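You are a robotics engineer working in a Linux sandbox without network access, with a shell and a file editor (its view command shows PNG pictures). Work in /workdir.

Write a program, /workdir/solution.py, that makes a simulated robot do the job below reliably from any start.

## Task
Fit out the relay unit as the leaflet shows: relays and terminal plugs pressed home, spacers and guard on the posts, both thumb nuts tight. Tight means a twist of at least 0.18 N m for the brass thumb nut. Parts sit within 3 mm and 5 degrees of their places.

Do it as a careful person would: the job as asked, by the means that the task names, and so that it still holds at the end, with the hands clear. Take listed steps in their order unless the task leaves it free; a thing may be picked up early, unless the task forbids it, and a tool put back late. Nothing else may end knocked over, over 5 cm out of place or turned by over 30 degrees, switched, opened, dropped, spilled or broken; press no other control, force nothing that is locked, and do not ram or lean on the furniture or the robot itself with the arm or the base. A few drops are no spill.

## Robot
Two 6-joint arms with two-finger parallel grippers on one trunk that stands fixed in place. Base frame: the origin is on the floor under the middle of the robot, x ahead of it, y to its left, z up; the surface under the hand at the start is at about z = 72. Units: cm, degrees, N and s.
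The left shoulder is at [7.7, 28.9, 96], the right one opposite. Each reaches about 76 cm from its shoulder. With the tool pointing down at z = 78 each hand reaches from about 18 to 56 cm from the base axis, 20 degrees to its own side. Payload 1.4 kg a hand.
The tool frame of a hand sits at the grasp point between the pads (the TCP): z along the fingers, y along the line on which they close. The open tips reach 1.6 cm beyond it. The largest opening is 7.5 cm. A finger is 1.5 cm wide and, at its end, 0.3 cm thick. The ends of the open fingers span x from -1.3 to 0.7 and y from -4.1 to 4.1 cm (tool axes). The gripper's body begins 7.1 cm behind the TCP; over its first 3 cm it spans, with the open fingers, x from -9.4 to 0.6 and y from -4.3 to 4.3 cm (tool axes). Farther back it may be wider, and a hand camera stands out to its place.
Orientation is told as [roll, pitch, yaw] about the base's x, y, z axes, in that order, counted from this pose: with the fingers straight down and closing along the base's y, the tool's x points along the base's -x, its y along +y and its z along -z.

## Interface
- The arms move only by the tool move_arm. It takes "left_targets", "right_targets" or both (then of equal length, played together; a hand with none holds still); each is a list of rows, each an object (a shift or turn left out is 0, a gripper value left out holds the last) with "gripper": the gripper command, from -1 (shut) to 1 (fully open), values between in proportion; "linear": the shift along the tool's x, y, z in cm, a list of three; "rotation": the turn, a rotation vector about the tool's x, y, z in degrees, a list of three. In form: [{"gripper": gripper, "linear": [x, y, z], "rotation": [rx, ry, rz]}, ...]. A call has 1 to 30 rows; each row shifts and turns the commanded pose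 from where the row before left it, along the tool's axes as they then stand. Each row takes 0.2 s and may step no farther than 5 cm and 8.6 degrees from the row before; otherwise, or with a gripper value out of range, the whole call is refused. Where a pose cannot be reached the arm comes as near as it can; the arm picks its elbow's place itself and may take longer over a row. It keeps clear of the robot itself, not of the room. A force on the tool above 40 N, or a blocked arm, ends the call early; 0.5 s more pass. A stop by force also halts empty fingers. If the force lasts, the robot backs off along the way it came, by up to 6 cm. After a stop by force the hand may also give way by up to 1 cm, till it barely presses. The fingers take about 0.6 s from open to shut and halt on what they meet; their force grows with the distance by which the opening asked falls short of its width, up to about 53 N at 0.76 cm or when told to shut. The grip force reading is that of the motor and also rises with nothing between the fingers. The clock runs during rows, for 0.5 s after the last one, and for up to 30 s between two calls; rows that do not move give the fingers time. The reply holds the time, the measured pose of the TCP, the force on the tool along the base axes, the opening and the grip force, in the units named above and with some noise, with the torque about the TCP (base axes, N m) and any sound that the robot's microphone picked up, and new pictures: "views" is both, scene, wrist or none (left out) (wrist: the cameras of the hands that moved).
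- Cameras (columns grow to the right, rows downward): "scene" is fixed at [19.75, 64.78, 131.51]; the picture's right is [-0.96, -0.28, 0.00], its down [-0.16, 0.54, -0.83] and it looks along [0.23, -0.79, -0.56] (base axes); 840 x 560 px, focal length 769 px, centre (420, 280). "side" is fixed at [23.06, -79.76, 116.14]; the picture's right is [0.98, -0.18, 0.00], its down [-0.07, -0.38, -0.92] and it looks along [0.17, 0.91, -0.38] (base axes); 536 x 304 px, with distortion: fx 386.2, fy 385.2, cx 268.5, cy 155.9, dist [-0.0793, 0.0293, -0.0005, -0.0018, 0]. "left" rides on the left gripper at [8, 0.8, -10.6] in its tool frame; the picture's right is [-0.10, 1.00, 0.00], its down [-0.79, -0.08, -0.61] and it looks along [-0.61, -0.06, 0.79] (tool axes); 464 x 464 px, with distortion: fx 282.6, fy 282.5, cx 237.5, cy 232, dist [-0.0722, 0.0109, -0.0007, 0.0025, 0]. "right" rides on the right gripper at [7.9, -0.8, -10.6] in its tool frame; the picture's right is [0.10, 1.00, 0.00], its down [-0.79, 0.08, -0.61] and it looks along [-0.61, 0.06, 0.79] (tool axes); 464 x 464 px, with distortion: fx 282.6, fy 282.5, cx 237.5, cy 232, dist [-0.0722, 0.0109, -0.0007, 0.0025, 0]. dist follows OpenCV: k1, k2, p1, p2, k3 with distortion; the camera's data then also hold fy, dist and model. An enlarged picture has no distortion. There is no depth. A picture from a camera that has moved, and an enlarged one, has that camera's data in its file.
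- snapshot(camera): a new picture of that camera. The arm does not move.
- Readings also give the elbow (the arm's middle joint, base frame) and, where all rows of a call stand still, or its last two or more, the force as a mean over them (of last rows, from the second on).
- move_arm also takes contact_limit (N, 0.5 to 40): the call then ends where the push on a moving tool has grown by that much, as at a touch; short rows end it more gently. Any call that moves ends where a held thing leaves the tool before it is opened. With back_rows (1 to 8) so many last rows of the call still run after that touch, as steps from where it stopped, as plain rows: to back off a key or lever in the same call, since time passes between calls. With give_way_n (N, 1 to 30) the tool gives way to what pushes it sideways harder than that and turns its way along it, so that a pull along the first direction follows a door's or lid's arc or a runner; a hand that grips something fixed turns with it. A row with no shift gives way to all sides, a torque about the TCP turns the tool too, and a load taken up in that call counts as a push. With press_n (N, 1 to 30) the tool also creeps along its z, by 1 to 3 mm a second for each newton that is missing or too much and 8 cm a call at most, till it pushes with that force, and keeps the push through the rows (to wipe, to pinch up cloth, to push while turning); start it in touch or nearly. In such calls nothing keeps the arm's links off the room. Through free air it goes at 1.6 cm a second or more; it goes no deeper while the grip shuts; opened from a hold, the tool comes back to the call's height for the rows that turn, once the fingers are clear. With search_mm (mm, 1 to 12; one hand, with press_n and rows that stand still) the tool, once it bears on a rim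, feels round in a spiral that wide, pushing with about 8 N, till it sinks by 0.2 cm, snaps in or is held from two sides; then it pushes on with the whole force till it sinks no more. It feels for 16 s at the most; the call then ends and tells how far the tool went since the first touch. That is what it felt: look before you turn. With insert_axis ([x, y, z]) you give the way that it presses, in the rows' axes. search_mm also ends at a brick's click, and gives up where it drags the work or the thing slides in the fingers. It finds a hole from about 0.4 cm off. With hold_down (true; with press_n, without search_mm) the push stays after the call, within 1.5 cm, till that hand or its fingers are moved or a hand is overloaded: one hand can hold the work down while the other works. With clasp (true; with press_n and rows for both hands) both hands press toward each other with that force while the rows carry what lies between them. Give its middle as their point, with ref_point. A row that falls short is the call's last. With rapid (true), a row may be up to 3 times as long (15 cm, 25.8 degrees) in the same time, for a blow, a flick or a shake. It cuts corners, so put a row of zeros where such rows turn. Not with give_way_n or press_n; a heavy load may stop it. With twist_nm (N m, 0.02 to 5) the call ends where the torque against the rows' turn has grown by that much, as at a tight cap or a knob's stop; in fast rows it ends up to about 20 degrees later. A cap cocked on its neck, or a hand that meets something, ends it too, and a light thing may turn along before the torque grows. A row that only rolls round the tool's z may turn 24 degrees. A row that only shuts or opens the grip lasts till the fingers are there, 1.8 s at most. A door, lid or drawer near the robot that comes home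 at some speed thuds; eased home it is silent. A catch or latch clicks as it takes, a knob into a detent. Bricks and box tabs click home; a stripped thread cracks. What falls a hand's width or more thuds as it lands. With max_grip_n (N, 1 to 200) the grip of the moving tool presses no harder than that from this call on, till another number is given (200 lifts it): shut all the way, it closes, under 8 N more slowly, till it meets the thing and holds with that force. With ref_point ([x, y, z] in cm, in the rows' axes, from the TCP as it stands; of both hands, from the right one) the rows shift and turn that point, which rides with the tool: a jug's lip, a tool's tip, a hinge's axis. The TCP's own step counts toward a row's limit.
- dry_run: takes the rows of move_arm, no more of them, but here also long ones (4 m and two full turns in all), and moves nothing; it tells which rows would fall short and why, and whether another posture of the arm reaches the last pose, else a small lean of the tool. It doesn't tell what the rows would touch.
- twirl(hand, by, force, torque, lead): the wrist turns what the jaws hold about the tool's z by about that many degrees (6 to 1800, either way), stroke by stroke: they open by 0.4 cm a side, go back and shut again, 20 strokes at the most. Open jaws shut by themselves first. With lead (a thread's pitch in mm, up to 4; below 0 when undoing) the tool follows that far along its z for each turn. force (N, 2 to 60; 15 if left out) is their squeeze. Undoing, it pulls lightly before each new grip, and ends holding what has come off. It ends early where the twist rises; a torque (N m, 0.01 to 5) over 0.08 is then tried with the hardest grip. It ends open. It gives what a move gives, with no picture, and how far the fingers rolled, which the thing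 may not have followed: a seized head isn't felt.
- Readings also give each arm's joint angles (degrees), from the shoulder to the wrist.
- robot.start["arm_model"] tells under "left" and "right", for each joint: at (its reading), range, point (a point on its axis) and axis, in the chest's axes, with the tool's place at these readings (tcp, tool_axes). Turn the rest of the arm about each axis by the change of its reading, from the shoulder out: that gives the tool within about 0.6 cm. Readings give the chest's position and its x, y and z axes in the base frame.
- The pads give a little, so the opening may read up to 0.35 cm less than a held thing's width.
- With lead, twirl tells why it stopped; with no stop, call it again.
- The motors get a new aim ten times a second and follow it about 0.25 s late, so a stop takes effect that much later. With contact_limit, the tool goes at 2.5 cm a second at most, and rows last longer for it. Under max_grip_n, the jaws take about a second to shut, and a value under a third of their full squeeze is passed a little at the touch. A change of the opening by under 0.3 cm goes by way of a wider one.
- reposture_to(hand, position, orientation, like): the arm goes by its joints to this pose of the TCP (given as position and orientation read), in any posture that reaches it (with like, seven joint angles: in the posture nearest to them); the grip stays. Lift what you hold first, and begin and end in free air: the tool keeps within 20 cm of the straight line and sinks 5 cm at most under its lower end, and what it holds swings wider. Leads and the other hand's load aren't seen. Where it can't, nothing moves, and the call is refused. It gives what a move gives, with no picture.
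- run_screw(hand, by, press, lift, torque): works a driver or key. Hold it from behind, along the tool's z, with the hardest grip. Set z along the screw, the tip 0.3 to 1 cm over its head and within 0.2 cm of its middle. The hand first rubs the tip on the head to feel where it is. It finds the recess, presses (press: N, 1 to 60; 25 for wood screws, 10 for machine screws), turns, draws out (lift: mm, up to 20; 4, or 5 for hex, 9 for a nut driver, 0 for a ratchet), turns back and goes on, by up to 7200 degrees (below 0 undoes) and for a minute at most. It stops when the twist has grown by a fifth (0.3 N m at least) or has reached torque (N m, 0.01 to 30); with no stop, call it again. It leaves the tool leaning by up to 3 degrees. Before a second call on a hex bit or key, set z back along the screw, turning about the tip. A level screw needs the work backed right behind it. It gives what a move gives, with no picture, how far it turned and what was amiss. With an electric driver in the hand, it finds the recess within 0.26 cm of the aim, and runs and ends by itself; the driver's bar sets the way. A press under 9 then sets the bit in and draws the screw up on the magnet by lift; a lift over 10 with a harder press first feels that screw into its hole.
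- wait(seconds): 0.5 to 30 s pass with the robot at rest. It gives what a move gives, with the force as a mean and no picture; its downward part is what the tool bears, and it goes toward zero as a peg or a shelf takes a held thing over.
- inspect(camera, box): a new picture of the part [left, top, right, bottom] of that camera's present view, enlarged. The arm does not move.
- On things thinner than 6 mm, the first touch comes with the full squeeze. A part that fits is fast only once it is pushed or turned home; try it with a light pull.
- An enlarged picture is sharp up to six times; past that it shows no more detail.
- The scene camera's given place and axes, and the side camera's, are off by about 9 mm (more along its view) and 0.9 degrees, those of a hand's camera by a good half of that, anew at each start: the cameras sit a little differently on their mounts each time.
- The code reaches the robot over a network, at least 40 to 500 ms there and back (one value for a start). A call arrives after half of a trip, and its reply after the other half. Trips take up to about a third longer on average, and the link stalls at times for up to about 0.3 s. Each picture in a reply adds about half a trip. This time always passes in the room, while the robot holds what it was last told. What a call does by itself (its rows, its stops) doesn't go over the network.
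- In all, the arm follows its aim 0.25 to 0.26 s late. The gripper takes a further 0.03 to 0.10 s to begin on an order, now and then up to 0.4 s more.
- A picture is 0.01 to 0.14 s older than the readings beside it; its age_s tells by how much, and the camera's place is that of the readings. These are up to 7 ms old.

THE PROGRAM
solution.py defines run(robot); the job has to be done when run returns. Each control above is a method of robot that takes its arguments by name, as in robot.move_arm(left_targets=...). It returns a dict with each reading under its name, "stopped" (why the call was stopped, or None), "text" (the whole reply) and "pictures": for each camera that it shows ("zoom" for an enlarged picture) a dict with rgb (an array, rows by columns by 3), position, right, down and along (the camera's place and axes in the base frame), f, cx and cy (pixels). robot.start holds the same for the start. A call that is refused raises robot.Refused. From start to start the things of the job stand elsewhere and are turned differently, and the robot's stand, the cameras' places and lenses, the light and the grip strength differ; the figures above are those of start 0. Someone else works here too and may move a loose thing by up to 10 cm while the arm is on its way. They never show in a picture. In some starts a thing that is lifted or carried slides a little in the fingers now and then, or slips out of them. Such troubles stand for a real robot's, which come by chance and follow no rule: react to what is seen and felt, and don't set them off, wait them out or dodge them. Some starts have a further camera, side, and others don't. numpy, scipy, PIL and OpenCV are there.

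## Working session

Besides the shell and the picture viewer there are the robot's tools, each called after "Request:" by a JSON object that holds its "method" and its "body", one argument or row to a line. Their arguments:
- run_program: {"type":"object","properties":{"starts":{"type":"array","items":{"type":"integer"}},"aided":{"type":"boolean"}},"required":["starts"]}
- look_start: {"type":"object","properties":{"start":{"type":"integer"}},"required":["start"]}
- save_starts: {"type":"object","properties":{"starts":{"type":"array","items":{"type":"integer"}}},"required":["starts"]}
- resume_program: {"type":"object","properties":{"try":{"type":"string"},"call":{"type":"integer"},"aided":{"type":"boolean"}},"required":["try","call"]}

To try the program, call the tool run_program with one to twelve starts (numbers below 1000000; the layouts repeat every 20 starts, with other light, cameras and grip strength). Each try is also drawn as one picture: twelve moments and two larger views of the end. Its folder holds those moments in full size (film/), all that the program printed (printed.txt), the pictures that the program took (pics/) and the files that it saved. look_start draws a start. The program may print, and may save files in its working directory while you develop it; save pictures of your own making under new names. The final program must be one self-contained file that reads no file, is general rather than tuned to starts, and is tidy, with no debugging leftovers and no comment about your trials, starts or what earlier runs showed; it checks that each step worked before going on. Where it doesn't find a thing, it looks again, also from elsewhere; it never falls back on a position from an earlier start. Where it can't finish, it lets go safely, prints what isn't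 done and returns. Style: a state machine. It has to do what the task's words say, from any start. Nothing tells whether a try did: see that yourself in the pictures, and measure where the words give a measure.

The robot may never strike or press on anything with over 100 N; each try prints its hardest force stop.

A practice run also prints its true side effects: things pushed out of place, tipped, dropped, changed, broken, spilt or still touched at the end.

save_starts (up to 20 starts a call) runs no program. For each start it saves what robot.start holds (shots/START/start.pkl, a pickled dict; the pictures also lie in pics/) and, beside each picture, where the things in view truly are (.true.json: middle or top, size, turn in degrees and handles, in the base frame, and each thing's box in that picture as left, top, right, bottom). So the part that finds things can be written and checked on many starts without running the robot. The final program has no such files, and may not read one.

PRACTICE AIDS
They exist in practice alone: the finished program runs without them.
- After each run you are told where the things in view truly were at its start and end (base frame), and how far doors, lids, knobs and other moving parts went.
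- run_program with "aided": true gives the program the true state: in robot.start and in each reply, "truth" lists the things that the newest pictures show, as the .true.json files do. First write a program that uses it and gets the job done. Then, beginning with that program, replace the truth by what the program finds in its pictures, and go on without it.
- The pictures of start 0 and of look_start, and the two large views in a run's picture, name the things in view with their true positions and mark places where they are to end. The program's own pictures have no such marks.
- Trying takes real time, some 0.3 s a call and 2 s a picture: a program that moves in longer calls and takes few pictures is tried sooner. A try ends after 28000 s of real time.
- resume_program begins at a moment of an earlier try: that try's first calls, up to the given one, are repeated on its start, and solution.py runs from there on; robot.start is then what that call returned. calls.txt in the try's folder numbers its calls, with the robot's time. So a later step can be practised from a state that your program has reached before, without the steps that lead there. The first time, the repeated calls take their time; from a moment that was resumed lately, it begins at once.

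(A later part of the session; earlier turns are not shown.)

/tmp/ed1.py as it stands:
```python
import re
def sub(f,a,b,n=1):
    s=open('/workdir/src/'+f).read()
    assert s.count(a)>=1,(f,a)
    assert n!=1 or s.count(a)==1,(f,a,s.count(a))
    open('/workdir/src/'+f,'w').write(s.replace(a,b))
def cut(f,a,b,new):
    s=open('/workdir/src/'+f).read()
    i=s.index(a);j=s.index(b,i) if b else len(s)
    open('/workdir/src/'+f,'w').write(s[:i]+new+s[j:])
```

```bash
cd /workdir; ls; wc -l src/*; ls runs | tail -15; ls /tmp/ed1.py /tmp/exam.pkl
```

```text
dev
pics
runs
shots
solution.py
src
start0
view
    99 src/a_geometry.py
   267 src/b_models.py
   293 src/c_vision.py
   160 src/d_kin.py
   144 src/e_arm.py
    91 src/f_space.py
    97 src/g0_kinds.py
   186 src/g1_bench.py
   203 src/g2_finder.py
   105 src/h_plan.py
   440 src/i_hands.py
   229 src/j_job.py
  2314 total
021_start152
022_start135
023_start135
024_start161
024_start162
024_start165
024_start167
024_start168
024_start171
024_start173
024_start174
024_start175
024_start176
024_start177
024_start179
/tmp/ed1.py
/tmp/exam.pkl
```

```bash
cd /workdir; cat src/i_hands.py
```

```text
# ------------------------------------------------------------ handling parts

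class Handling:
    """One arm at work on one part. The drift is what the calibration is seen to be off by at the unit."""

    def __init__(self, bench, arm, part):
        self.bench, self.arm, self.part, self.kind = bench, arm, part, part.kind
        self.space = bench.space(part)
        self.drift = np.eye(4)

    def above(self, tool, opening, least, load=None):
        """A pose over a tool pose at which the hand and its load are well clear of everything."""
        heights = np.arange(0, least + 8, 0.5)
        poses = pose(p=np.outer(heights, EZ)) @ tool
        merit = np.minimum(self.space.clearance(self.arm, poses, opening), 1.2) + np.minimum(self.arm.reach(poses) - 2, 0)
        merit += np.minimum(heights - least, 0)
        if load is not None:
            merit += np.minimum(self.space.distance(apply(poses, load)).min(-1), 2.0)
        return poses[merit.argmax()]

    def see_unit(self, T):
        """Measures the drift, with the part at about T. Returns an enlarged picture of the part, placed by the unit."""
        arm, bench, shape = self.arm, self.bench, self.kind.shape
        centre = apply(inverse(self.drift) @ T, shape.centre)
        views = [arm.look(), arm.look(centre - 0.6 * EZ, shape.radius + 1.2)]
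        cover = views[1].cover.copy()
        for view in views:
            view.T = self.drift @ view.T
            bench.obstruct(view, self.part, unit_too=False).obstruct(shape, T)
            view.T = inverse(self.drift) @ view.T
        doubt = inverse_twists(bench.place) @ arm.calibration.doubt(arm.q)
        twists = np.linalg.cholesky(2 * doubt @ doubt.T + np.diag([0.15, 0.15, 0.05, 0.05, 0.05, 0.3]) ** 2)
        fit = refit(bench.unit, views, bench.place, twists, 0)
        if fit.support < 0.65:
            slid = refit(bench.unit, views, bench.place, np.diag([0.7, 0.7, 0.2, 0.4, 0.4, 4]), 8, 100)
            fit = slid if slid.support > fit.support + 0.05 else fit
        if fit.support > 0.6 and (np.array(gap(fit.T, bench.place)) > (0.9, 1.5)).any():
            bench.move_unit(fit.T)
            self.space = bench.space(self.part)
        say('  unit', apply(bench.place @ inverse(fit.T), centre) - centre, rotation_vector(fit.T), 'sup %.2f match %.2f seen %d' % (fit.support, fit.match, fit.seen), 'pic', views[0].n)
        if fit.support < 0.45:
            raise Setback('the unit is not seen where it stood', survey=True)
        self.drift = bench.place @ inverse(fit.T)
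        views[1].T, views[1].cover = self.drift @ views[1].T, cover
        return bench.obstruct(views[1], self.part)

    def see_seated(self, seat, rise=0.0):
        """How high the part, let go, is seen over its seat; None where it is not seen there."""
        T = self.bench.place @ seat @ shift(z=rise)
        view = self.see_unit(T)
        seat = self.bench.place @ seat
        fit = refit(self.kind.shape, [view], seat @ shift(z=rise), np.diag([0.06, 0.06, 0.3, 0.7, 0.7, 1]), 0)
        say('  seated', untwist(inverse(seat) @ fit.T), 'sup %.2f match %.2f' % (fit.support, fit.match), 'pic', view.n)
        return self.height_of(inverse(seat) @ fit.T) if fit.plausible(0.5, 0.3) else None

    def seated(self, seat, rise, known=False):
        """Whether the part, let go at about that height, is all the way down; where it is not seen, a known height counts."""
        height = self.see_seated(seat, rise)
        if height is None and not known:
            return False
        self.part.fast = self.kind.snaps and (rise if height is None else height) < 0.25
        return (rise if height is None else height) < self.kind.stop + 0.25

    def height_of(self, offset):
        """How high a part with this offset from its seat stands; of a tilted one, the higher end counts."""
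        return max(offset[2, 3], (apply(offset, self.kind.hull) - self.kind.hull)[:, 2].max() - 0.1)

    def way_up(self, tool):
        """The steepest direction in which the open fingers pass along a part between them."""
        return unit(EZ - tool[:3, 1] * tool[2, 1])

    def withdraw(self):
        arm = self.arm
        arm.move(pose(p=1.5 * self.way_up(arm.tool)) @ arm.tool, 0.5)
        arm.move(self.above(arm.tool, arm.width, 1.0))


class Hold(Handling):
    """A part in the fingers, from the grasp to the release. The grasp is the tool's pose in the part's frame."""

    SQUEEZE = 30
    PECKS = 10

    def __init__(self, bench, arm, part, grasp, width):
        super().__init__(bench, arm, part)
        self.grasp = self.expected = grasp
        self.width, self.shut, self.engaged = width, False, False

    @property
    def pose(self):
        """Where the held part is."""
        return self.drift @ self.arm.tool @ inverse(self.grasp)

    @property
    def load(self):
        return apply(inverse(self.grasp), np.r_[self.kind.hull, self.kind.shape.spot[:150]])

    @property
    def holding(self):
        return self.shut and self.arm.width > 0.6

    def tool_for(self, T):
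        return inverse(self.drift) @ T @ self.grasp

    def go(self, T, pace, **options):
        """Takes the part straight to a pose."""
        if not self.arm.move(self.tool_for(T), pace, **options):
            raise Setback('the hand was stopped with the ' + self.kind.name)
        if self.shut and not self.holding:
            raise Setback('the %s slipped out' % self.kind.name)

    def lower(self, T, heights, up=EZ):
        """Comes down over T by stages, each of which makes up for the last one's miss."""
        for height in heights:
            goal = pose(p=height * up) @ T
            self.go(goal, 0.25 if gap(goal, self.pose)[0] < 1.6 else 0.7)

    # -- taking and leaving

    def take(self, spare):
        """Has a last look at the part from over it, and closes the fingers on it from that much wider."""
        arm, part, bench, shape = self.arm, self.part, self.bench, self.kind.shape
        bench.use(arm)
        bench.travel(arm, self.above(part.T @ self.grasp, arm.OPEN, Planner.LIFT), arm.OPEN)
        view = bench.obstruct(arm.look(part.centre, shape.radius + 1), part)
        fit = refit(shape, [view], part.T, spread(part.T, part.centre, np.eye(3), (0.25, 0.25, 0.15), (1.5, 1.5, 4)))
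        say('  pick fit', untwist(inverse(part.T) @ fit.T), 'sup %.2f match %.2f' % (fit.support, fit.match), 'pic', view.n)
        if fit.plausible(0.4, 0.3):
            part.T = fit.T
        elif self.space.distance(np.linspace(part.centre, view.T[:3, 3], 30)[4:]).min() > 0.8:
            raise Setback('the %s is not seen where it was' % self.kind.name)
        goal = self.tool_for(part.T)
        up = self.way_up(goal)
        arm.grip(self.width + spare)
        self.lower(part.T, (((part.corners - apply(goal, 1.6 * EZ)) @ up).max() + 0.5, 0.35, 0), up)
        say('  at grasp', untwist(inverse(goal) @ arm.tool))
        if gap(goal, arm.tool)[0] > 0.4:
            raise Setback('the fingers did not get round the ' + self.kind.name)
        arm.grip(0, max_grip_n=self.SQUEEZE)
        say('  closed', arm.width, self.width)
        if not -0.45 < arm.width - self.width < 0.25:
            raise Setback('the fingers did not close on the ' + self.kind.name)
        self.shut = True
        self.grasp = self.expected = self.squared(inverse(arm.tool) @ part.T)

    def lift(self):
        self.arm.relax()
        self.go(self.drift @ self.above(self.arm.tool, self.width, 2.0, self.load) @ inverse(self.grasp), 0.7)

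    def look_in_hand(self):
        arm, shape = self.arm, self.kind.shape
        view = arm.look(apply(arm.tool @ inverse(self.grasp), shape.centre), shape.radius + 1)
        self.see_part(self.bench.obstruct(view, self.part))

    def squared(self, inside):
        """The grasp once the pads have centred and squared a part that lay at this pose in the tool frame."""
        centre = apply(inside, self.kind.shape.centre)
        axes = self.kind.grasps[:, :3, 1] @ inside[:3, :3].T
        square = pose(swing(axes[axes[:, 1].argmax()], EY), centre * (1, 0, 1)) @ pose(p=-centre)
        return inverse(square @ inside)

    def see_part(self, view):
        """Measures the grasp, and notes where the part has slid in the fingers."""
        shape, tool = self.kind.shape, view.T @ inverse(self.arm.calibration.mount)
        T = tool @ inverse(self.expected)
        near, far = (spread(T, apply(tool, PINCH), tool[:3, :3], shifts, turns)
                     for shifts, turns in (((0.1, 0.06, 0.1), (0.7, 1.5, 0.7)), ((0.45, 0.06, 0.45), (0.7, 12, 0.7))))
        fit, slid = refit(shape, [view], T, near), refit(shape, [view], T, far, 9)
        kept = Fit(shape, [view], tool @ inverse(self.grasp), T, near, (3, 2.5))
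        say('  in hand', untwist(inverse(tool) @ fit.T @ self.expected), 'sup %.2f match %.2f kept %.2f' % (fit.support, fit.match, kept.support), '| wide', untwist(inverse(tool) @ slid.T @ self.expected), 'sup %.2f match %.2f' % (slid.support, slid.match), 'pic', view.n)
        fit = kept if kept.support > fit.support else fit
        fit = slid if slid.support > fit.support + (0.08 if slid.match > fit.match - 0.1 else 0.3) else fit
        self.grasp = inverse(fit.T) @ tool
        if fit is slid or fit.support > 0.7:
            self.expected = self.squared(inverse(tool) @ fit.T)
        if not fit.plausible(0.33, 0.2):
            raise Setback('the %s is not seen as it should sit in the fingers' % self.kind.name)

    def carry(self, T):
        """Takes the part to a pose over T, just clear of the work."""
        goal = self.above(self.tool_for(T), self.width, 1.0, self.load)
        self.bench.travel(self.arm, goal, load=self.load, space=self.space)

    def release(self):
        arm = self.arm
        self.part.T = self.pose
        arm.relax()
        arm.grip(arm.width + Planner.GAP)
        self.shut = False
        self.withdraw()

    def put_down(self, T):
        """Sets the part down at T, or lets go as near over it as the hand can get."""
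        self.carry(T)
        heights = np.arange(-0.3, 6, 0.1)
        room = self.space.clearance(self.arm, self.tool_for(pose(p=np.outer(heights + 0.3, EZ)) @ T), self.width)
        lowest = heights[np.minimum(room, 0.03).argmax()]
        self.lower(T, (lowest + 1.0, lowest + 0.55))
        self.go(shift(z=lowest) @ T, 0.15, trust=0)
        self.release()
        self.part.T[2, 3] = T[2, 3]

    # -- fitting

    def measure(self, seat):
        """How far the held part is beside its seat, and how high over it."""
        self.see_part(self.see_unit(self.pose))
        offset = inverse(self.bench.place @ seat) @ self.pose
        say('  measured', untwist(offset))
        return offset[:2, 3], self.height_of(offset)

    def push(self, aim, height, pace):
        """Aims at a height over a pose on the unit; where the part is held back, the soft arm presses on it."""
        self.go(self.bench.place @ aim @ shift(z=height), pace, trust=0)
        say('  push %.2f' % height, untwist(inverse(self.bench.place @ aim) @ self.pose), st(self.arm))

    def press(self, tool, *forces):
        """Pushes on the part, about a tool pose, with one force after the other."""
        if not self.arm.press(tool, inverse(self.grasp)[:3, 3], forces):
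            raise Setback('the hand was stopped with the ' + self.kind.name)
        self.part.fast |= self.kind.snaps and ('snap' in self.arm.heard or 'click' in self.arm.heard)
        say('  push %.2f' % -forces[-1][2], untwist(inverse(shift(z=-1) @ self.drift @ tool @ inverse(self.grasp)) @ shift(z=-1) @ self.pose), st(self.arm))

    def hover(self, seat, aim):
        """Brings the part just over its seat."""
        entry = self.kind.entry
        self.lower(self.bench.place @ aim, (entry + 0.7, entry + 0.45))
        self.measure(seat)
        home = self.bench.place @ seat
        if self.arm.reach(self.tool_for(home)) < 0.5 or self.space.clearance(self.arm, home @ self.grasp, self.width) < -0.12:
            raise Setback('the %s has slid too far in the fingers' % self.kind.name)
        self.lower(self.bench.place @ aim, [entry + 0.25])

    def press_home(self, seat, touched):
        """Tells whether the part, touching at that height, gives way to a firm push, and if so presses it home."""
        home = shift(z=-min(touched, self.kind.entry)) @ self.arm.tool
        for forces in ((3, 5.5), range(8, 28, 3)):
            for force in forces:
                self.press(home, -force * EZ)
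                if self.part.fast:
                    self.engaged = True
                    return True
            beside, height = self.measure(seat)
            self.engaged = height < max(self.kind.entry - 0.1, touched - 0.08) and norm(beside) < 0.3
            if not self.engaged:
                break
        return self.engaged

    def wiggle(self, aim, bearing):
        """Rubs the part to and fro, in a star of strokes, on what holds it up over a pose on the unit."""
        sideways = rotation(np.outer(bearing + 157.5 * np.arange(4), EZ)) @ EX
        self.press(self.tool_for(self.bench.place @ aim), *(2.5 * sideways), -0.3 * EZ)

    def slide_down(self, seat):
        """Lowers the part along its post as far as it goes, also past the shoulder in which the thread ends."""
        self.engaged = True
        shoulder, stop = SHOULDER_Z - seat[2, 3], self.kind.stop
        if shoulder > stop:
            self.push(seat, shoulder - 0.8, 0.15)
            for bearing in range(0, 360, 72):
                if self.measure(seat)[1] < shoulder - 0.22:
                    break
                self.wiggle(seat @ shift(z=shoulder - 0.8), bearing)
            else:
                return
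        self.push(seat, stop - 0.3, 0.3)
        rest = self.measure(seat)[1] - stop
        if rest > 0.25:
            self.press(shift(z=-min(rest, 0.8)) @ self.arm.tool, -2 * EZ, -4 * EZ)

    def insert(self, seat):
        """Touches down where pins and holes most likely meet till they do, and takes the part home."""
        entry = self.kind.entry
        self.carry(self.bench.place @ seat @ shift(z=entry + 0.5))
        self.measure(seat)
        self.lower(self.bench.place @ seat, [entry + 1.0])
        self.measure(seat)
        offsets = np.stack(np.meshgrid(*[np.linspace(-0.45, 0.45, 31)] * 2), -1)
        belief = (1 + (norm(offsets) / 0.24) ** 2) ** -3
        for _ in range(self.PECKS):
            best = offsets.reshape(-1, 2)[cv2.GaussianBlur(belief, (0, 0), 2.5).argmax()]
            say(' peck', best)
            self.hover(seat, seat @ shift(*best))
            self.push(seat @ shift(*best), entry - 0.8, 0.1)
            beside, height = self.measure(seat)
            if self.kind.snaps:
                if norm(beside) < 0.3 and self.press_home(seat, height):
                    return
            elif height < entry - 0.35 and norm(beside) < 0.4:
                return self.slide_down(seat)
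            belief *= 1 - 0.85 * np.exp(-0.5 * (norm(offsets - beside) / 0.09) ** 2)
            self.arm.relax()
            self.go(shift(z=1.0) @ self.pose, 0.5)
        raise Setback('the %s did not go onto its seat' % self.kind.name)


class Screwing(Handling):
    """Turns a nut down its post stroke by stroke, and tightens it."""

    OPENING = 3.6
    STROKE = 120
    TORQUE, LASTING_TORQUE = 0.36, 0.3
    PITCH = 0.1

    def __init__(self, bench, part):
        super().__init__(bench, None, part)
        self.height = part.kind.stop
        self.arm, self.grasp, self.first, self.last = self.plan()
        self.angle, self.trim = self.first, np.zeros((2, 3))

    def plan(self):
        """The arm, its grasp, and the first and last angle of a stroke."""
        seat, angles, options = self.bench.place @ self.part.seat, np.arange(-360, 360, 10.0), []
        for arm in self.bench.arms:
            for lean in (0, 5, 10, 15, 20, 25, 30, 35, -10, -20):
                grasp = tool_pose(1.2 * EZ, 0, lean) @ pose(p=-PINCH)
                tools = seat @ turn(EZ, angles) @ grasp
                room = np.minimum(arm.reach(tools), arm.reach(shift(z=3) @ tools))
                room[self.space.clearance(arm, tools, self.OPENING) < 0.03] = 0
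                room[self.space.clearance(arm, shift(z=3) @ tools, self.OPENING) < 1.0] = 0
                room[1:][abs(np.diff(arm.calibration.joints(tools), axis=0)).max(1) > 40] = 0
                for steps in range(4, self.STROKE // 10 + 1, 2):
                    least = np.lib.stride_tricks.sliding_window_view(room, steps + 1).min(1)
                    k = least.argmax()
                    if least[k] > 2:
                        cost = 40 / steps + 8 / least[k] + abs(lean) / 20
                        options.append((cost, arm, grasp, angles[k + steps], angles[k]))
                        say('   option', arm.side, lean, angles[k + steps], angles[k], 'room %.1f cost %.2f' % (least[k], cost)) if steps == 12 else None
        if not options:
            raise Setback('no hand can turn the nut')
        return min(options, key=lambda option: option[0])[1:]

    def tools(self, angles, height):
        """Tool poses round the post, trimmed by what the hand has missed it by at the two ends of a stroke."""
        share = ((self.first - np.asarray(angles)) / (self.first - self.last))[..., None]
        trim = pose(p=self.trim[0] * (1 - share) + self.trim[1] * share)
        return trim @ self.bench.place @ self.part.seat @ shift(z=height) @ turn(EZ, angles) @ self.grasp

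    def swing_to(self, angle, height, step=7.0, **options):
        angles = np.linspace(self.angle, angle, int(abs(angle - self.angle) / step) + 2)[1:]
        arrived = self.arm.follow(self.arm.calibration.joints(self.tools(angles, height)), trust=0, **options)
        self.angle = angle if arrived else angle + (self.nut_pose()[1] - angle + 180) % 360 - 180
        return arrived

    def nut_pose(self):
        """Where the fingers would have the nut, from its seat, and at which angle."""
        offset = inverse(self.bench.place @ self.part.seat) @ self.drift @ self.arm.tool @ inverse(self.grasp)
        return offset[:3, 3], np.arctan2(offset[1, 0], offset[0, 0]) / RAD

    def check(self, end):
        """With the fingers open at one end of the stroke, measures the nut's height and the hand's miss."""
        height = self.see_seated(self.part.seat, self.height)
        if height is not None:
            self.height = 0.3 * self.height + 0.7 * height
        miss = (self.bench.place @ self.part.seat)[:3, :3] @ (self.nut_pose()[0] - self.height * EZ)
        self.trim[end] = np.clip(self.trim[end] - 0.55 * miss, -1, 1)
        say('  check', end, 'height %.2f' % self.height, 'miss', miss, 'trim', self.trim[end])
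        return height is not None, norm(miss * (1, 1, 0.7))

    def come_in(self):
        """Brings the open fingers round the nut and tries a stroke without it."""
        arm, bench = self.arm, self.bench
        bench.use(arm)
        bench.travel(arm, self.above(self.tools(self.first, self.height), self.OPENING, 2.5), self.OPENING + 0.8)
        height = self.see_seated(self.part.seat, self.height)
        if height is None:
            height = self.see_seated(self.part.seat, 0.1)
        if height is None:
            self.part.seat = None
            raise Setback('the nut is not seen on its post')
        self.height, post = height, (bench.place @ self.part.seat)[:3, 3]
        self.trim[:] = apply(inverse(self.drift), post) - post
        for rise in (1.5, 0.5, 0):
            arm.move(self.tools(self.first, self.height + rise), 0.4)
        self.swing_to(self.last, self.height)
        self.check(1)

    def go_back(self):
        self.swing_to(self.first, self.height)
        for tolerance in (0.22, 0.22, 0.26, 0.3, 0.35):
            seen, miss = self.check(0)
            if miss < tolerance:
                return seen
            self.swing_to(self.first, self.height)
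        raise Setback('the fingers do not get round the nut')

    def grip(self, force):
        self.arm.grip(0, max_grip_n=force)
        say('  gripped', self.arm.width)
        if not 2.1 < self.arm.width < 2.8:
            raise Setback('the fingers did not close on the nut')

    def run_down(self):
        """One stroke with a light grip. Tells whether the nut ran freely."""
        self.grip(30)
        press = 0.3 if self.height > self.kind.stop - 0.12 else 0.05
        free = self.swing_to(self.last, self.height - press, 7 if self.height > 0.15 else 4, twist_nm=0.2)
        say('  stroke', free, 'angle %.0f' % self.angle, self.nut_pose(), st(self.arm))
        return free and self.arm.torque[2] < 0.25

    def tighten(self):
        """One stroke in small steps with a hard grip. Tells whether the nut is tight."""
        self.grip(200)
        readings, tight = [0.0] * 8, False
        while self.angle > self.last and not tight:
            if not self.swing_to(max(self.angle - (6 if readings[-1] < 0.2 else 2.5), self.last), self.height, 1.5):
                raise Setback('the hand was stopped at the nut')
            readings.append(self.arm.torque[2])
            tight = np.mean(readings[-3:]) >= self.TORQUE or np.mean(readings[-8:]) >= self.LASTING_TORQUE
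        say('  tighten', np.array(readings[8:]), 'angle %.0f' % self.angle, self.nut_pose(), st(self.arm))
        return tight

    def let_go(self):
        self.arm.relax()
        self.angle += (self.nut_pose()[1] - self.angle + 180) % 360 - 180
        self.arm.grip(self.OPENING)

    def screw(self):
        self.come_in()
        bound = unseen = 0
        for stroke in range(int(3 * self.kind.stop / self.PITCH * 360 / (self.first - self.last))):
            unseen = 0 if self.go_back() else unseen + 1
            if unseen > 3:
                raise Setback('the nut is not seen on its post')
            if bound < (4 if self.height > 0.25 else 1):
                bound, tight = 0 if self.run_down() else bound + 1, False
            else:
                tight = self.tighten()
            self.let_go()
            if tight:
                self.withdraw()
                if (self.see_seated(self.part.seat, self.height) or 0) > 0.3:
                    raise Setback('the nut binds before it is down')
                return
            if self.angle < self.last + 10 and stroke % 3 == 0:
                self.swing_to(self.last, self.height)
                self.check(1)
        raise Setback('the nut did not run down')
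```

```bash
cd /workdir; cat src/g2_finder.py; cat src/g0_kinds.py
```

```text
# ------------------------------------------------------------- finding parts

class Finder:
    """Finds the loose parts in pictures from above, and tells from close by how one of them lies."""

    CELL = 0.3
    ORDER = ('metal', 'yellow', 'orange', 'green', 'blue', 'brass', 'pale')
    TURNS = [Rotation.create_group(name).as_matrix() for name in 'OOII']

    def __init__(self, bench):
        self.bench = bench
        self.mistakes = []

    def peaks(self, kind, views, space):
        """Places on the ground over which the pictures agree on the kind's colour."""
        x0, x1, y0, y1 = TABLE
        x1 = min(x1, self.bench.leaflet[0, 3] + 9)
        grid = np.stack(np.meshgrid(np.arange(x0, x1, self.CELL), np.arange(y0, y1, self.CELL), 0.0), -1)[:, :, 0]
        grid[..., 2] = space.ground(grid)
        points = grid + EZ * (1.5 if kind.name in ('relay', 'guard') else 0.8)
        total = count = 0.0
        for view in views:
            u, seen = view.shows(apply(inverse(view.T), points), 1)
            u = (u * 0.5).astype(int)
            total, count = total + seen * np.maximum(view.mask(kind.colour)[u[..., 1], u[..., 0]], 0), count + seen
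        blur = 2.0 if kind.name == 'guard' else 0.35
        evidence = cv2.GaussianBlur((total / (count + 0.5)).astype(np.float32), (0, 0), blur / self.CELL)
        top = (evidence == cv2.dilate(evidence, np.ones((9, 9)))) & (evidence > 0.15)
        return grid[top][np.argsort(-evidence[top])]

    def guess(self, kind, views, ground, count, tilt):
        """The pose near a place on the ground whose colours match best."""
        shape = kind.shape
        starts = np.concatenate([pose(p=ground + (x, y, 0)) @ kind.lying(30) for x in (-0.9, 0, 0.9) for y in (-0.9, 0, 0.9)])
        if kind.name == 'guard':
            starts = np.concatenate([shift(z=BOARD_Z + z - ground[2]) @ starts for z in (0, 1.2)])
        merits = colour_match(shape, views, starts, 150)[0].reshape(-1, len(kind.lying(30)))
        starts = starts.reshape(*merits.shape, 4, 4)[merits.argmax(0), np.arange(merits.shape[1])]
        starts = starts[np.argsort(-merits.max(0))[:count]]
        loose = max(0.5, shape.radius / 4)
        twists = [spread(T, apply(T, shape.centre), np.eye(3), (loose, loose, 0.25), (tilt, tilt, 15)) for T in starts]
        poses, merits = anneal(shape, views, starts, twists, 7, 50, 200)
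        return poses[merits.argmax()]

    def spot(self, kind, views, ground):
        """The likeliest part near a place."""
        centre = ground + EZ
        views = [view for view in views if view.shows(apply(inverse(view.T), centre))[1]] or views
        views = sorted(views, key=lambda view: angle_between(view.T[:3, 3] - centre, EZ))[:7]
        return Part(kind, self.guess(kind, views, ground, 6, 6))

    def merit(self, part, views):
        """How well the pictures bear a part out; little where they hardly show its place."""
        shape = part.kind.shape
        nudges = np.array([(x, y, 0) for x in (-0.3, 0, 0.3) for y in (-0.3, 0, 0.3)])
        matches = np.array([colour_match(shape, [view], pose(p=nudges @ view.T[:3, :3].T) @ part.T, 400) for view in views])
        explained, covered = matches[:, 0].max(1).sum(), matches[:, 1].mean(1).sum()
        mistaken = sum(other.kind is part.kind and norm(other.centre - part.centre) < 1.5 for other in self.mistakes)
        return explained / (covered + shape.spot_area.sum() / 4 / 35 ** 2) - 0.25 * mistaken

    def list_parts(self, views):
        """Replaces what is known of the loose parts by what these pictures show."""
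        bench = self.bench
        known = [part for part in bench.parts if part.seat is None]
        bench.parts = [part for part in bench.parts if part.seat is not None]
        space = bench.space()
        for view in views:
            bench.obstruct(view).keep_to_table()
            view.discount_background(bench.leaflet)
        for kind in sorted(bench.kinds, key=lambda kind: self.ORDER.index(kind.colour)):
            missing = len(kind.seats) - sum(part.kind is kind for part in bench.parts)
            found = [self.spot(kind, views, place) for place in self.peaks(kind, views, space)[:missing * 3 + 2 * bool(missing)]]
            for _ in range(min(missing, len(found))):
                merits = [self.merit(part, views) for part in found]
                say('spots', kind.name, ' '.join('%.2f %s' % (merit, part.centre.round(1)) for merit, part in zip(merits, found)))
                if max(merits) < 0.03:
                    break
                part = found.pop(np.argmax(merits))
                part = next((old for old in known if old.kind is kind and not old.rough and old not in bench.parts
                             and norm(old.centre - part.centre) < 1), part)
                bench.parts.append(part)
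                for view in views:
                    view.blank(part.outline(0.5))

    def leads(self, kind, views):
        """Places on the unit where a part that has dropped may lie."""
        bench, covers = self.bench, [view.cover.copy() for view in views]
        fitted = [part for part in bench.parts if part.seat is not None]
        space = bench.space()
        for view in views:
            view.obstruct(bench.panel, bench.leaflet)
            view.discount_background(bench.leaflet)
            view.obstruct(bench.unit, bench.place)
            for part in fitted:
                view.obstruct(part.kind.shape, part.T)
        places = [place for place in self.peaks(kind, views, space) if (abs(apply(inverse(bench.place), place)[:2]) < (8, 11)).all()]
        found = [self.spot(kind, views, place) for place in places[:10]]
        found = [part for part in found if all(norm(part.centre - other.centre) > 1.2 for other in fitted)]
        ranked = sorted(((self.merit(part, views), part) for part in found), key=lambda pair: -pair[0])
        say('leads', kind.name, ' '.join('%.2f %s' % (merit, part.centre.round(1)) for merit, part in ranked))
        for view, cover in zip(views, covers):
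            view.cover = cover
        return [part for merit, part in ranked[:3] if merit > 0.05]

    def survey(self, round_number=0):
        """Looks over the whole table with both arms, from other angles in each round."""
        bench, views = self.bench, []
        turned = (0, 35, -35)[round_number % 3]
        for arm in sorted(bench.arms, key=lambda arm: arm is not bench.active):
            bench.use(arm)
            space = bench.space()
            for x, y, yaw, lean in ((-13, 4, -30, -5), (-12, 19, 10, -5), (1, 15, 0, 0), (10, 22, -40, 5), (4, 4, -20, 0)):
                point = np.array([x, y * arm.sign - 3, -1.0])
                tool, _ = bench.viewpoint(arm, point, 30, (yaw + turned) * arm.sign, lean, space)
                if tool is not None:
                    bench.travel(arm, tool, arm.OPEN, space=space)
                    views.append(arm.look())
        return views

    def fuse(self, shape, views, T):
        """Fits a pose in each picture alone, since the cameras are not placed exactly, and averages the fits."""
        centre = apply(T, shape.centre)
        twists = spread(T, centre, np.eye(3), [0.2] * 3, [4] * 3)
        slack = spread(T, centre, np.eye(3), [0.08] * 3, [0.4] * 3)
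        fits = [refit(shape, [view], T, twists, 5, 50) for view in views]
        weights = [np.linalg.inv(np.linalg.inv(fit.information + 1e-4 * np.eye(6)) + slack @ slack.T) * fit.support ** 2
                   for fit in fits]
        pull = sum(W @ untwist(inverse(T) @ fit.T) for W, fit in zip(weights, fits))
        T = T @ twist(np.linalg.solve(sum(weights) + np.linalg.inv(twists @ twists.T), pull))
        seen = np.array([fit.seen for fit in fits]) + 1e-9
        support, match = np.array([(fit.support, fit.match) for fit in fits]).T @ seen / seen.sum()
        return T, support * min(seen.sum() / 120, 1), match, sum(fit.explained for fit in fits)

    def candidates(self, kind, views, first, T, turns):
        """Fits of the part that begin at a first pose, and at another one turned every way."""
        shape, starts = kind.shape, [first]
        for other in T @ kind.turned(turns):
            if all(kind.gap(other, start)[1] > 25 for start in starts[1:]):
                starts.append(other)
        twists = [spread(T, apply(T, shape.centre), np.eye(3), [0.3] * 3, [8] * 3) for T in starts]
        poses, merits = anneal(shape, views, starts, twists, 7, 50, 300)
        order = np.argsort(-merits)[:8]
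        return [self.fuse(shape, views, T) for T in poses[order[merits[order] >= merits.max() - 0.3 * abs(merits.max())]]]

    def identify(self, part, views, space):
        """How a part lies: its pose, how well that fits, and by how much it beats the poses that look alike."""
        kind, first, fits = part.kind, part.T, []
        T = self.guess(kind, views, np.r_[part.centre[:2], space.ground(part.centre)], 14, 12)
        for turns in self.TURNS:
            fits += self.candidates(kind, views, first, T, turns)
            covered = max(colour_match(kind.shape, views, fits[0][0])[1], 1e-9)
            merits = [support + explained / covered for _, support, _, explained in fits]
            T, support, match, _ = fits[np.argmax(merits)]
            if match < 0.2 or (support > 0.7 and turns is not self.TURNS[0]):
                break
            first = T
        rival = max([merit for merit, fit in zip(merits, fits) if kind.gap(T, fit[0])[1] > 40], default=0.0)
        return T, support, match, max(merits) - rival

    def settle(self, kind, T, space):
        """Levels a pose that is all but lying on level ground."""
        centre = apply(T, kind.shape.centre)
        if kind.round and angle_between(T[:3, 2], EZ * T[2, 2]) > 6:
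            T = T @ turn(EZ, np.arctan2(-T[2, 1], -T[2, 0]) / RAD)
        for rest in kind.rests:
            up = T[:3, :3] @ rest[2, :3]
            level = pose(p=centre) @ pose(swing(up, EZ)) @ pose(p=-centre) @ T
            ground = space.ground(centre)
            ground = min((TABLE_Z, BOARD_Z), key=lambda z: abs(z - ground))
            height = apply(level, kind.hull)[:, 2].min() - ground
            if angle_between(up, EZ) < 5 and abs(height) < 0.45:
                return shift(z=-height) @ level
        return T

    def examine(self, part):
        """Looks at a part from several sides till its pose is clear. Tells whether it is there."""
        bench, kind = self.bench, part.kind
        space, ground = bench.space(), bench.space(part)
        side = bench.arms[0].calibration.in_base(part.centre)[1]
        arm = bench.active if bench.active and side * bench.active.sign > -6 else bench.arms[int(side > 0)]
        bench.use(arm)
        bearing = arm.bearing(part.centre) + (0, 25, -25)[part.troubles % 3]
        views, found = [], False
        for yaw, lean in ((-40, 15), (40, 15), (100, 25), (-100, 25), (0, -15)):
            tool, _ = bench.viewpoint(arm, part.centre, 18 + 1.2 * kind.shape.radius, bearing + yaw * arm.sign, lean, space)
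            if tool is None:
                continue
            bench.travel(arm, tool, arm.OPEN, space=space)
            views.append(bench.obstruct(arm.look(part.centre, kind.shape.radius + 1.6), part))
            views[-1].discount_background(bench.leaflet)
            if len(views) > 1:
                T, support, match, lead = self.identify(part, views, ground)
                found = support > (0.6 if kind.colour in COLOURLESS else 0.45) and match > 0.35
                say('examine', kind.name, [v.n for v in views], untwist(T), 'sup %.2f match %.2f lead %.2f' % (support, match, lead))
                if found:
                    part.T, part.rough = self.settle(kind, T, ground), False
                if (found and lead > 0.1) or (not found and (match < 0.2 or len(views) > 2)):
                    break
        if not found:
            self.mistakes.append(part)
        return found


# ------------------------------------------------------------ kinds of parts

PINCH = np.array([-0.2, 0.0, 0.9])


class Kind:
    """A kind of part: its looks, its seats on the unit, the ways to hold it and the ways it can lie.

    A part is let down onto its seat; it first meets the unit when it is still `entry` above it,
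    and without being turned it comes to rest `stop` above it.
    """

    def __init__(self, name, shape, colour, seats, entry, axes, heights, rests, symmetries=(np.eye(3),)):
        self.name, self.shape, self.colour, self.entry = name, shape, colour, entry
        self.seats = [shift(*seat) for seat in seats]
        self.snaps, self.round = entry < 1, len(symmetries) > 2
        self.snug = self.snaps or name == 'spacer'
        self.stop = THREAD if name == 'nut' else 0.0
        self.symmetries = self.turned(np.array(symmetries))
        self.hull = shape.corners[ConvexHull(shape.corners).vertices]
        self.rests = pose(np.array(rests))
        self.rests[:, :2, 3] = -(self.rests[:, :2, :3] @ shape.centre)
        self.rests[:, 2, 3] = -apply(self.rests, self.hull)[..., 2].min(1)
        self.grasps, self.widths, self.grasp_costs = self.list_grasps(axes, heights)

    def turned(self, R):
        """Turns of the part about its centre, in its own frame."""
        return pose(R, self.shape.centre - R @ self.shape.centre)

    def lying(self, step):
        """The ways to lie on level ground at the origin, at yaws that many degrees apart."""
        return np.concatenate([turn(EZ, yaw) @ self.rests for yaw in range(0, 360, step)])

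    def gap(self, A, B):
        """Distance and angle between two poses of the part, but for what symmetry makes the same."""
        centre = self.shape.centre
        if self.round:
            angle = angle_between(A[:3, 2], (B @ self.symmetries)[:, :3, 2]).min()
        else:
            angle = gap(A, B @ self.symmetries)[1].min()
        return norm(apply(A, centre) - apply(B, centre)), angle

    def list_grasps(self, axes, heights):
        """Tool poses in the part's frame that close along one of the axes, from all directions round it."""
        grasps, widths, costs = [], [], []
        for axis in axes:
            along = rotation(np.outer(np.arange(0, 360, 10), axis)) @ (EX if abs(axis[2]) > 0.5 else EZ)
            R = np.stack([np.cross(axis, along), axis + 0 * along, along], -1)
            for rank, height in enumerate(heights[:1] if abs(axis[2]) > 0.5 else heights):
                centre = self.shape.centre if abs(axis[2]) > 0.5 else EZ * height
                for back in (0, 0.3, 0.6):
                    grasps.append(pose(R, centre - R @ (PINCH + EZ * back)))
                    widths += [np.ptp(self.hull @ axis)] * len(R)
                    costs += [0.15 * rank ** 2 + 2 * back ** 2] * len(R)
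        return np.concatenate(grasps), np.array(widths), np.array(costs)


class Part:
    """One part: where it was last seen, and its seat in the unit's frame once it is fitted."""

    def __init__(self, kind, T):
        self.kind, self.T, self.seat = kind, T, None
        self.rough, self.fast, self.troubles = True, False, 0

    @property
    def centre(self):
        return apply(self.T, self.kind.shape.centre)

    @property
    def corners(self):
        return apply(self.T, self.kind.hull)

    def outline(self, margin):
        return self.corners + margin * unit(self.corners - self.centre)


def list_kinds():
    """The kinds in the order in which the leaflet fits them."""
    over = rotation(EX * 180)
    faces = [np.eye(3), rotation(EY * 90), over, rotation(EY * -90), rotation(EX * 90), rotation(EX * -90)]
    flat, radial = [EX, -EX, EY, -EY], list(rotation(np.outer(np.arange(0, 360, 30), EZ)) @ EY)
    any_yaw = rotation(np.outer(np.arange(0, 360, 15), EZ))

    def on_posts(z):
        return [(POST_X, y, z) for y in POST_YS], POST_Z - z

    sockets = [(SOCKET_X, y, SOCKET_Z) for y in SOCKET_YS]
    kinds = [Kind('relay', relay_shape(), 'yellow', sockets, 0.7, flat, (2.5, 2.0, 1.3, 0.6), faces)]
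    kinds += [Kind(colour + ' plug', plug_shape(colour), colour, [(HEADER_X, y, 0)], HEADER_Z, flat + [EZ, -EZ], (1.2, 0.7), faces)
              for colour, (y, _) in HEADERS.items()]
    return kinds + [
        Kind('spacer', spacer_shape(), 'pale', *on_posts(0), radial, (3.9, 1.0), faces[:2], np.r_[any_yaw, any_yaw @ over]),
        Kind('guard', guard_shape(), 'metal', [(POST_X, 0, SPACER_HEIGHT)], POST_Z - SPACER_HEIGHT, flat[:2], (-0.1,),
             faces[:1], any_yaw[::12]),
        Kind('nut', nut_shape(), 'brass', *on_posts(SPACER_HEIGHT + GUARD_THICKNESS), radial, (0.95,), faces[:3], any_yaw)]
```

```bash
cd /workdir; cat src/j_job.py
```

```text
# ------------------------------------------------------------------- the job

State = enum.Enum('State', 'PREPARE SURVEY CHOOSE EXAMINE PICK MAKE_ROOM ROUTE PUT_DOWN INSERT PRESS CHECK SCREW '
                           'RECOVER FINISH DONE')


class Job:
    """The state machine. Each state is the method of its name, and returns the next state."""

    SURVEYS = 6
    SETBACKS = 12
    PICKS = 14

    def __init__(self, robot):
        self.bench = Bench(robot)
        self.finder = Finder(self.bench)
        self.part = self.planner = self.hold = self.target = self.seat = self.setback = None
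        self.leads, self.in_the_way = [], False
        self.progress()

    def progress(self):
        """Each finished step gives the next one fresh patience."""
        self.surveys = self.setbacks = self.picks = 0

    def run(self):
        state = State.PREPARE
        while state is not State.DONE:
            say('##', state.name, self.part and self.part.kind.name, 'clock %.0f' % max(arm.reply['clock'] for arm in self.bench.arms)) or mark(self, state)
            try:
                state = getattr(self, state.name.lower())()
            except (Setback, self.bench.robot.Refused) as setback:
                say('SETBACK', repr(setback))
                self.setback, self.setbacks = setback, self.setbacks + 1
                if state is State.FINISH:
                    break
                state = State.RECOVER if self.setbacks < self.SETBACKS else State.FINISH
        self.report()

    def free_seats(self, kind):
        taken = [part.seat[:3, 3] for part in self.bench.parts if part.seat is not None and part.kind is kind]
        return [seat for seat in kind.seats if all(norm(seat[:3, 3] - place) > 1 for place in taken)]

    def next_kind(self):
        return next((kind for kind in self.bench.kinds if self.free_seats(kind)), None)

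    def loose(self):
        return [part for part in self.bench.parts if part.seat is None]

    def untightened(self):
        return [part for part in self.bench.parts if part.kind.name == 'nut' and part.seat is not None and not part.fast]

    def fitted(self):
        self.bench.mount(self.part, self.seat)
        self.progress()
        return State.CHOOSE

    def set_down(self):
        """Puts away a part that the hand still holds free of the unit. Tells whether there was one."""
        hold = self.hold
        if not (hold and hold.holding) or hold.engaged:
            return False
        hold.lift()
        hold.put_down(self.planner.parking(hold.arm, hold.grasp, hold.width))
        return True

    # -- states

    def prepare(self):
        bench, views = self.bench, []
        bench.park(bench.arms[1])
        for arm in bench.arms:
            views += bench.calibrate(arm)
        if not bench.find_leaflet(views):
            raise Setback('the leaflet is not seen')
        bench.ready = True
        self.finder.list_parts(views)
        return State.CHOOSE

    def survey(self):
        if self.surveys == self.SURVEYS:
            return State.FINISH
        views = self.finder.survey(self.surveys)
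        self.surveys += 1
        self.bench.find_unit(views)
        self.leads = self.finder.leads(self.next_kind(), views) if self.next_kind() else []
        self.finder.list_parts(views)
        return State.CHOOSE

    def choose(self):
        self.in_the_way, self.hold = False, None
        if self.untightened():
            self.part = self.untightened()[0]
            return State.SCREW
        kind = self.next_kind()
        if kind is None:
            return State.FINISH
        parts = [part for part in self.loose() if part.kind is kind]
        if not parts and self.leads:
            parts = [self.leads.pop(0)]
            self.bench.parts += parts
        if not parts:
            return State.SURVEY
        hand = (self.bench.active or self.bench.arms[0]).tool[:3, 3]
        self.part = min(parts, key=lambda part: norm(part.centre - hand) + 40 * part.troubles)
        return State.EXAMINE

    def examine(self):
        bench, part, kind = self.bench, self.part, self.part.kind
        if not self.finder.examine(part):
            bench.parts.remove(part)
            return State.CHOOSE if self.leads else State.SURVEY
        self.leads, self.seat = [], None
        for seat in self.free_seats(kind):
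            offsets = inverse(bench.place @ seat) @ part.T @ kind.symmetries
            offset = offsets[norm(rotation_vector(offsets)).argmin()]
            if norm(offset[:2, 3]) < 0.45 and abs(offset[2, 3]) < kind.entry + 0.2 and norm(rotation_vector(offset)) < 12:
                self.seat, part.T = seat, bench.place @ seat @ offset
                if Handling(bench, bench.active, part).seated(seat, offset[2, 3], True):
                    return self.fitted()
        part.fast = False
        return State.PICK

    def pick(self):
        bench, part = self.bench, self.part
        self.picks += 1
        if self.picks > self.PICKS:
            return State.FINISH
        self.planner = Planner(bench, part, [bench.place @ seat for seat in self.free_seats(part.kind)], self.in_the_way)
        choice = self.planner.first_grasp()
        if choice is None:
            return State.MAKE_ROOM
        say('  plan', choice[0].side, 'width %.1f total %.1f' % (choice[2], self.planner.total), 'tool', rotation_vector(part.T @ choice[1] @ pose(POINTING_DOWN)), 'at', part.centre)
        self.hold = Hold(bench, choice[0], part, *choice[1:])
        self.hold.take(self.planner.gap)
        return State.ROUTE if self.seat is None else State.PRESS

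    def make_room(self):
        """No grasp is clear: looks at the nearest neighbour, and if that does not help, moves it."""
        part = self.part
        part.troubles += 1
        near = [other for other in self.loose() if other is not part and norm(other.centre - part.centre) < 4 + other.kind.shape.radius + part.kind.shape.radius]
        if not near or self.in_the_way:
            return State.CHOOSE
        rough = [other for other in near if other.rough]
        for other in rough:
            if not self.finder.examine(other):
                self.bench.parts.remove(other)
        if not rough:
            self.part = min(near, key=lambda other: norm(other.centre - part.centre) + 3 * other.troubles)
            self.in_the_way, self.seat = True, None
        return State.PICK

    def route(self):
        hold = self.hold
        hold.lift()
        hold.look_in_hand()
        self.target, symmetry = self.planner.destination(hold.arm, hold.grasp, hold.width)
        if symmetry is not None:
            hold.grasp, hold.expected = symmetry @ hold.grasp, symmetry @ hold.expected
        say('  route', symmetry is not None, untwist(self.target), 'tool', rotation_vector(self.target @ hold.grasp @ pose(POINTING_DOWN)))
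        return State.PUT_DOWN if symmetry is None else State.INSERT

    def put_down(self):
        self.hold.put_down(self.target)
        self.hold = None
        return State.CHOOSE if self.in_the_way else State.EXAMINE

    def insert(self):
        self.seat = inverse(self.bench.place) @ self.target
        self.hold.insert(self.seat)
        return State.CHECK

    def press(self):
        """The part stood on its seat without being all the way down."""
        hold = self.hold
        hold.engaged = True
        height = hold.measure(self.seat)[1]
        if not self.part.kind.snaps:
            hold.slide_down(self.seat)
        elif not hold.press_home(self.seat, height):
            return State.ROUTE
        return State.CHECK

    def check(self):
        self.hold.release()
        return self.fitted() if self.hold.seated(self.seat, self.part.kind.stop) else State.EXAMINE

    def screw(self):
        Screwing(self.bench, self.part).screw()
        self.part.fast = True
        self.progress()
        return State.CHOOSE

    def recover(self):
        """Gets the hand clear, sets down what it holds, and looks again."""
        bench, hold = self.bench, self.hold
        if not bench.ready:
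            return State.PREPARE
        if self.part:
            self.part.troubles += 1
        dropped = hold and hold.shut and not hold.holding
        if not self.set_down():
            bench.back_off()
        if dropped:
            bench.parts.remove(self.part)
        self.hold = None
        lost = dropped or getattr(self.setback, 'survey', False) or self.setbacks % 3 == 0
        return State.SURVEY if lost else State.CHOOSE

    def finish(self):
        try:
            self.set_down()
        except Setback:
            self.hold.release()
        self.bench.back_off()
        for arm in self.bench.arms:
            self.bench.park(arm)
        return State.DONE

    def report(self):
        missing = ['%d %s not fitted' % (len(self.free_seats(kind)), kind.name) for kind in self.bench.kinds if self.free_seats(kind)]
        missing += ['a nut is not tight' for _ in self.untightened()]
        print('Not done: ' + ', '.join(missing) if missing else 'The relay unit is fitted out.')


def run(robot):
    Job(robot).run()
```

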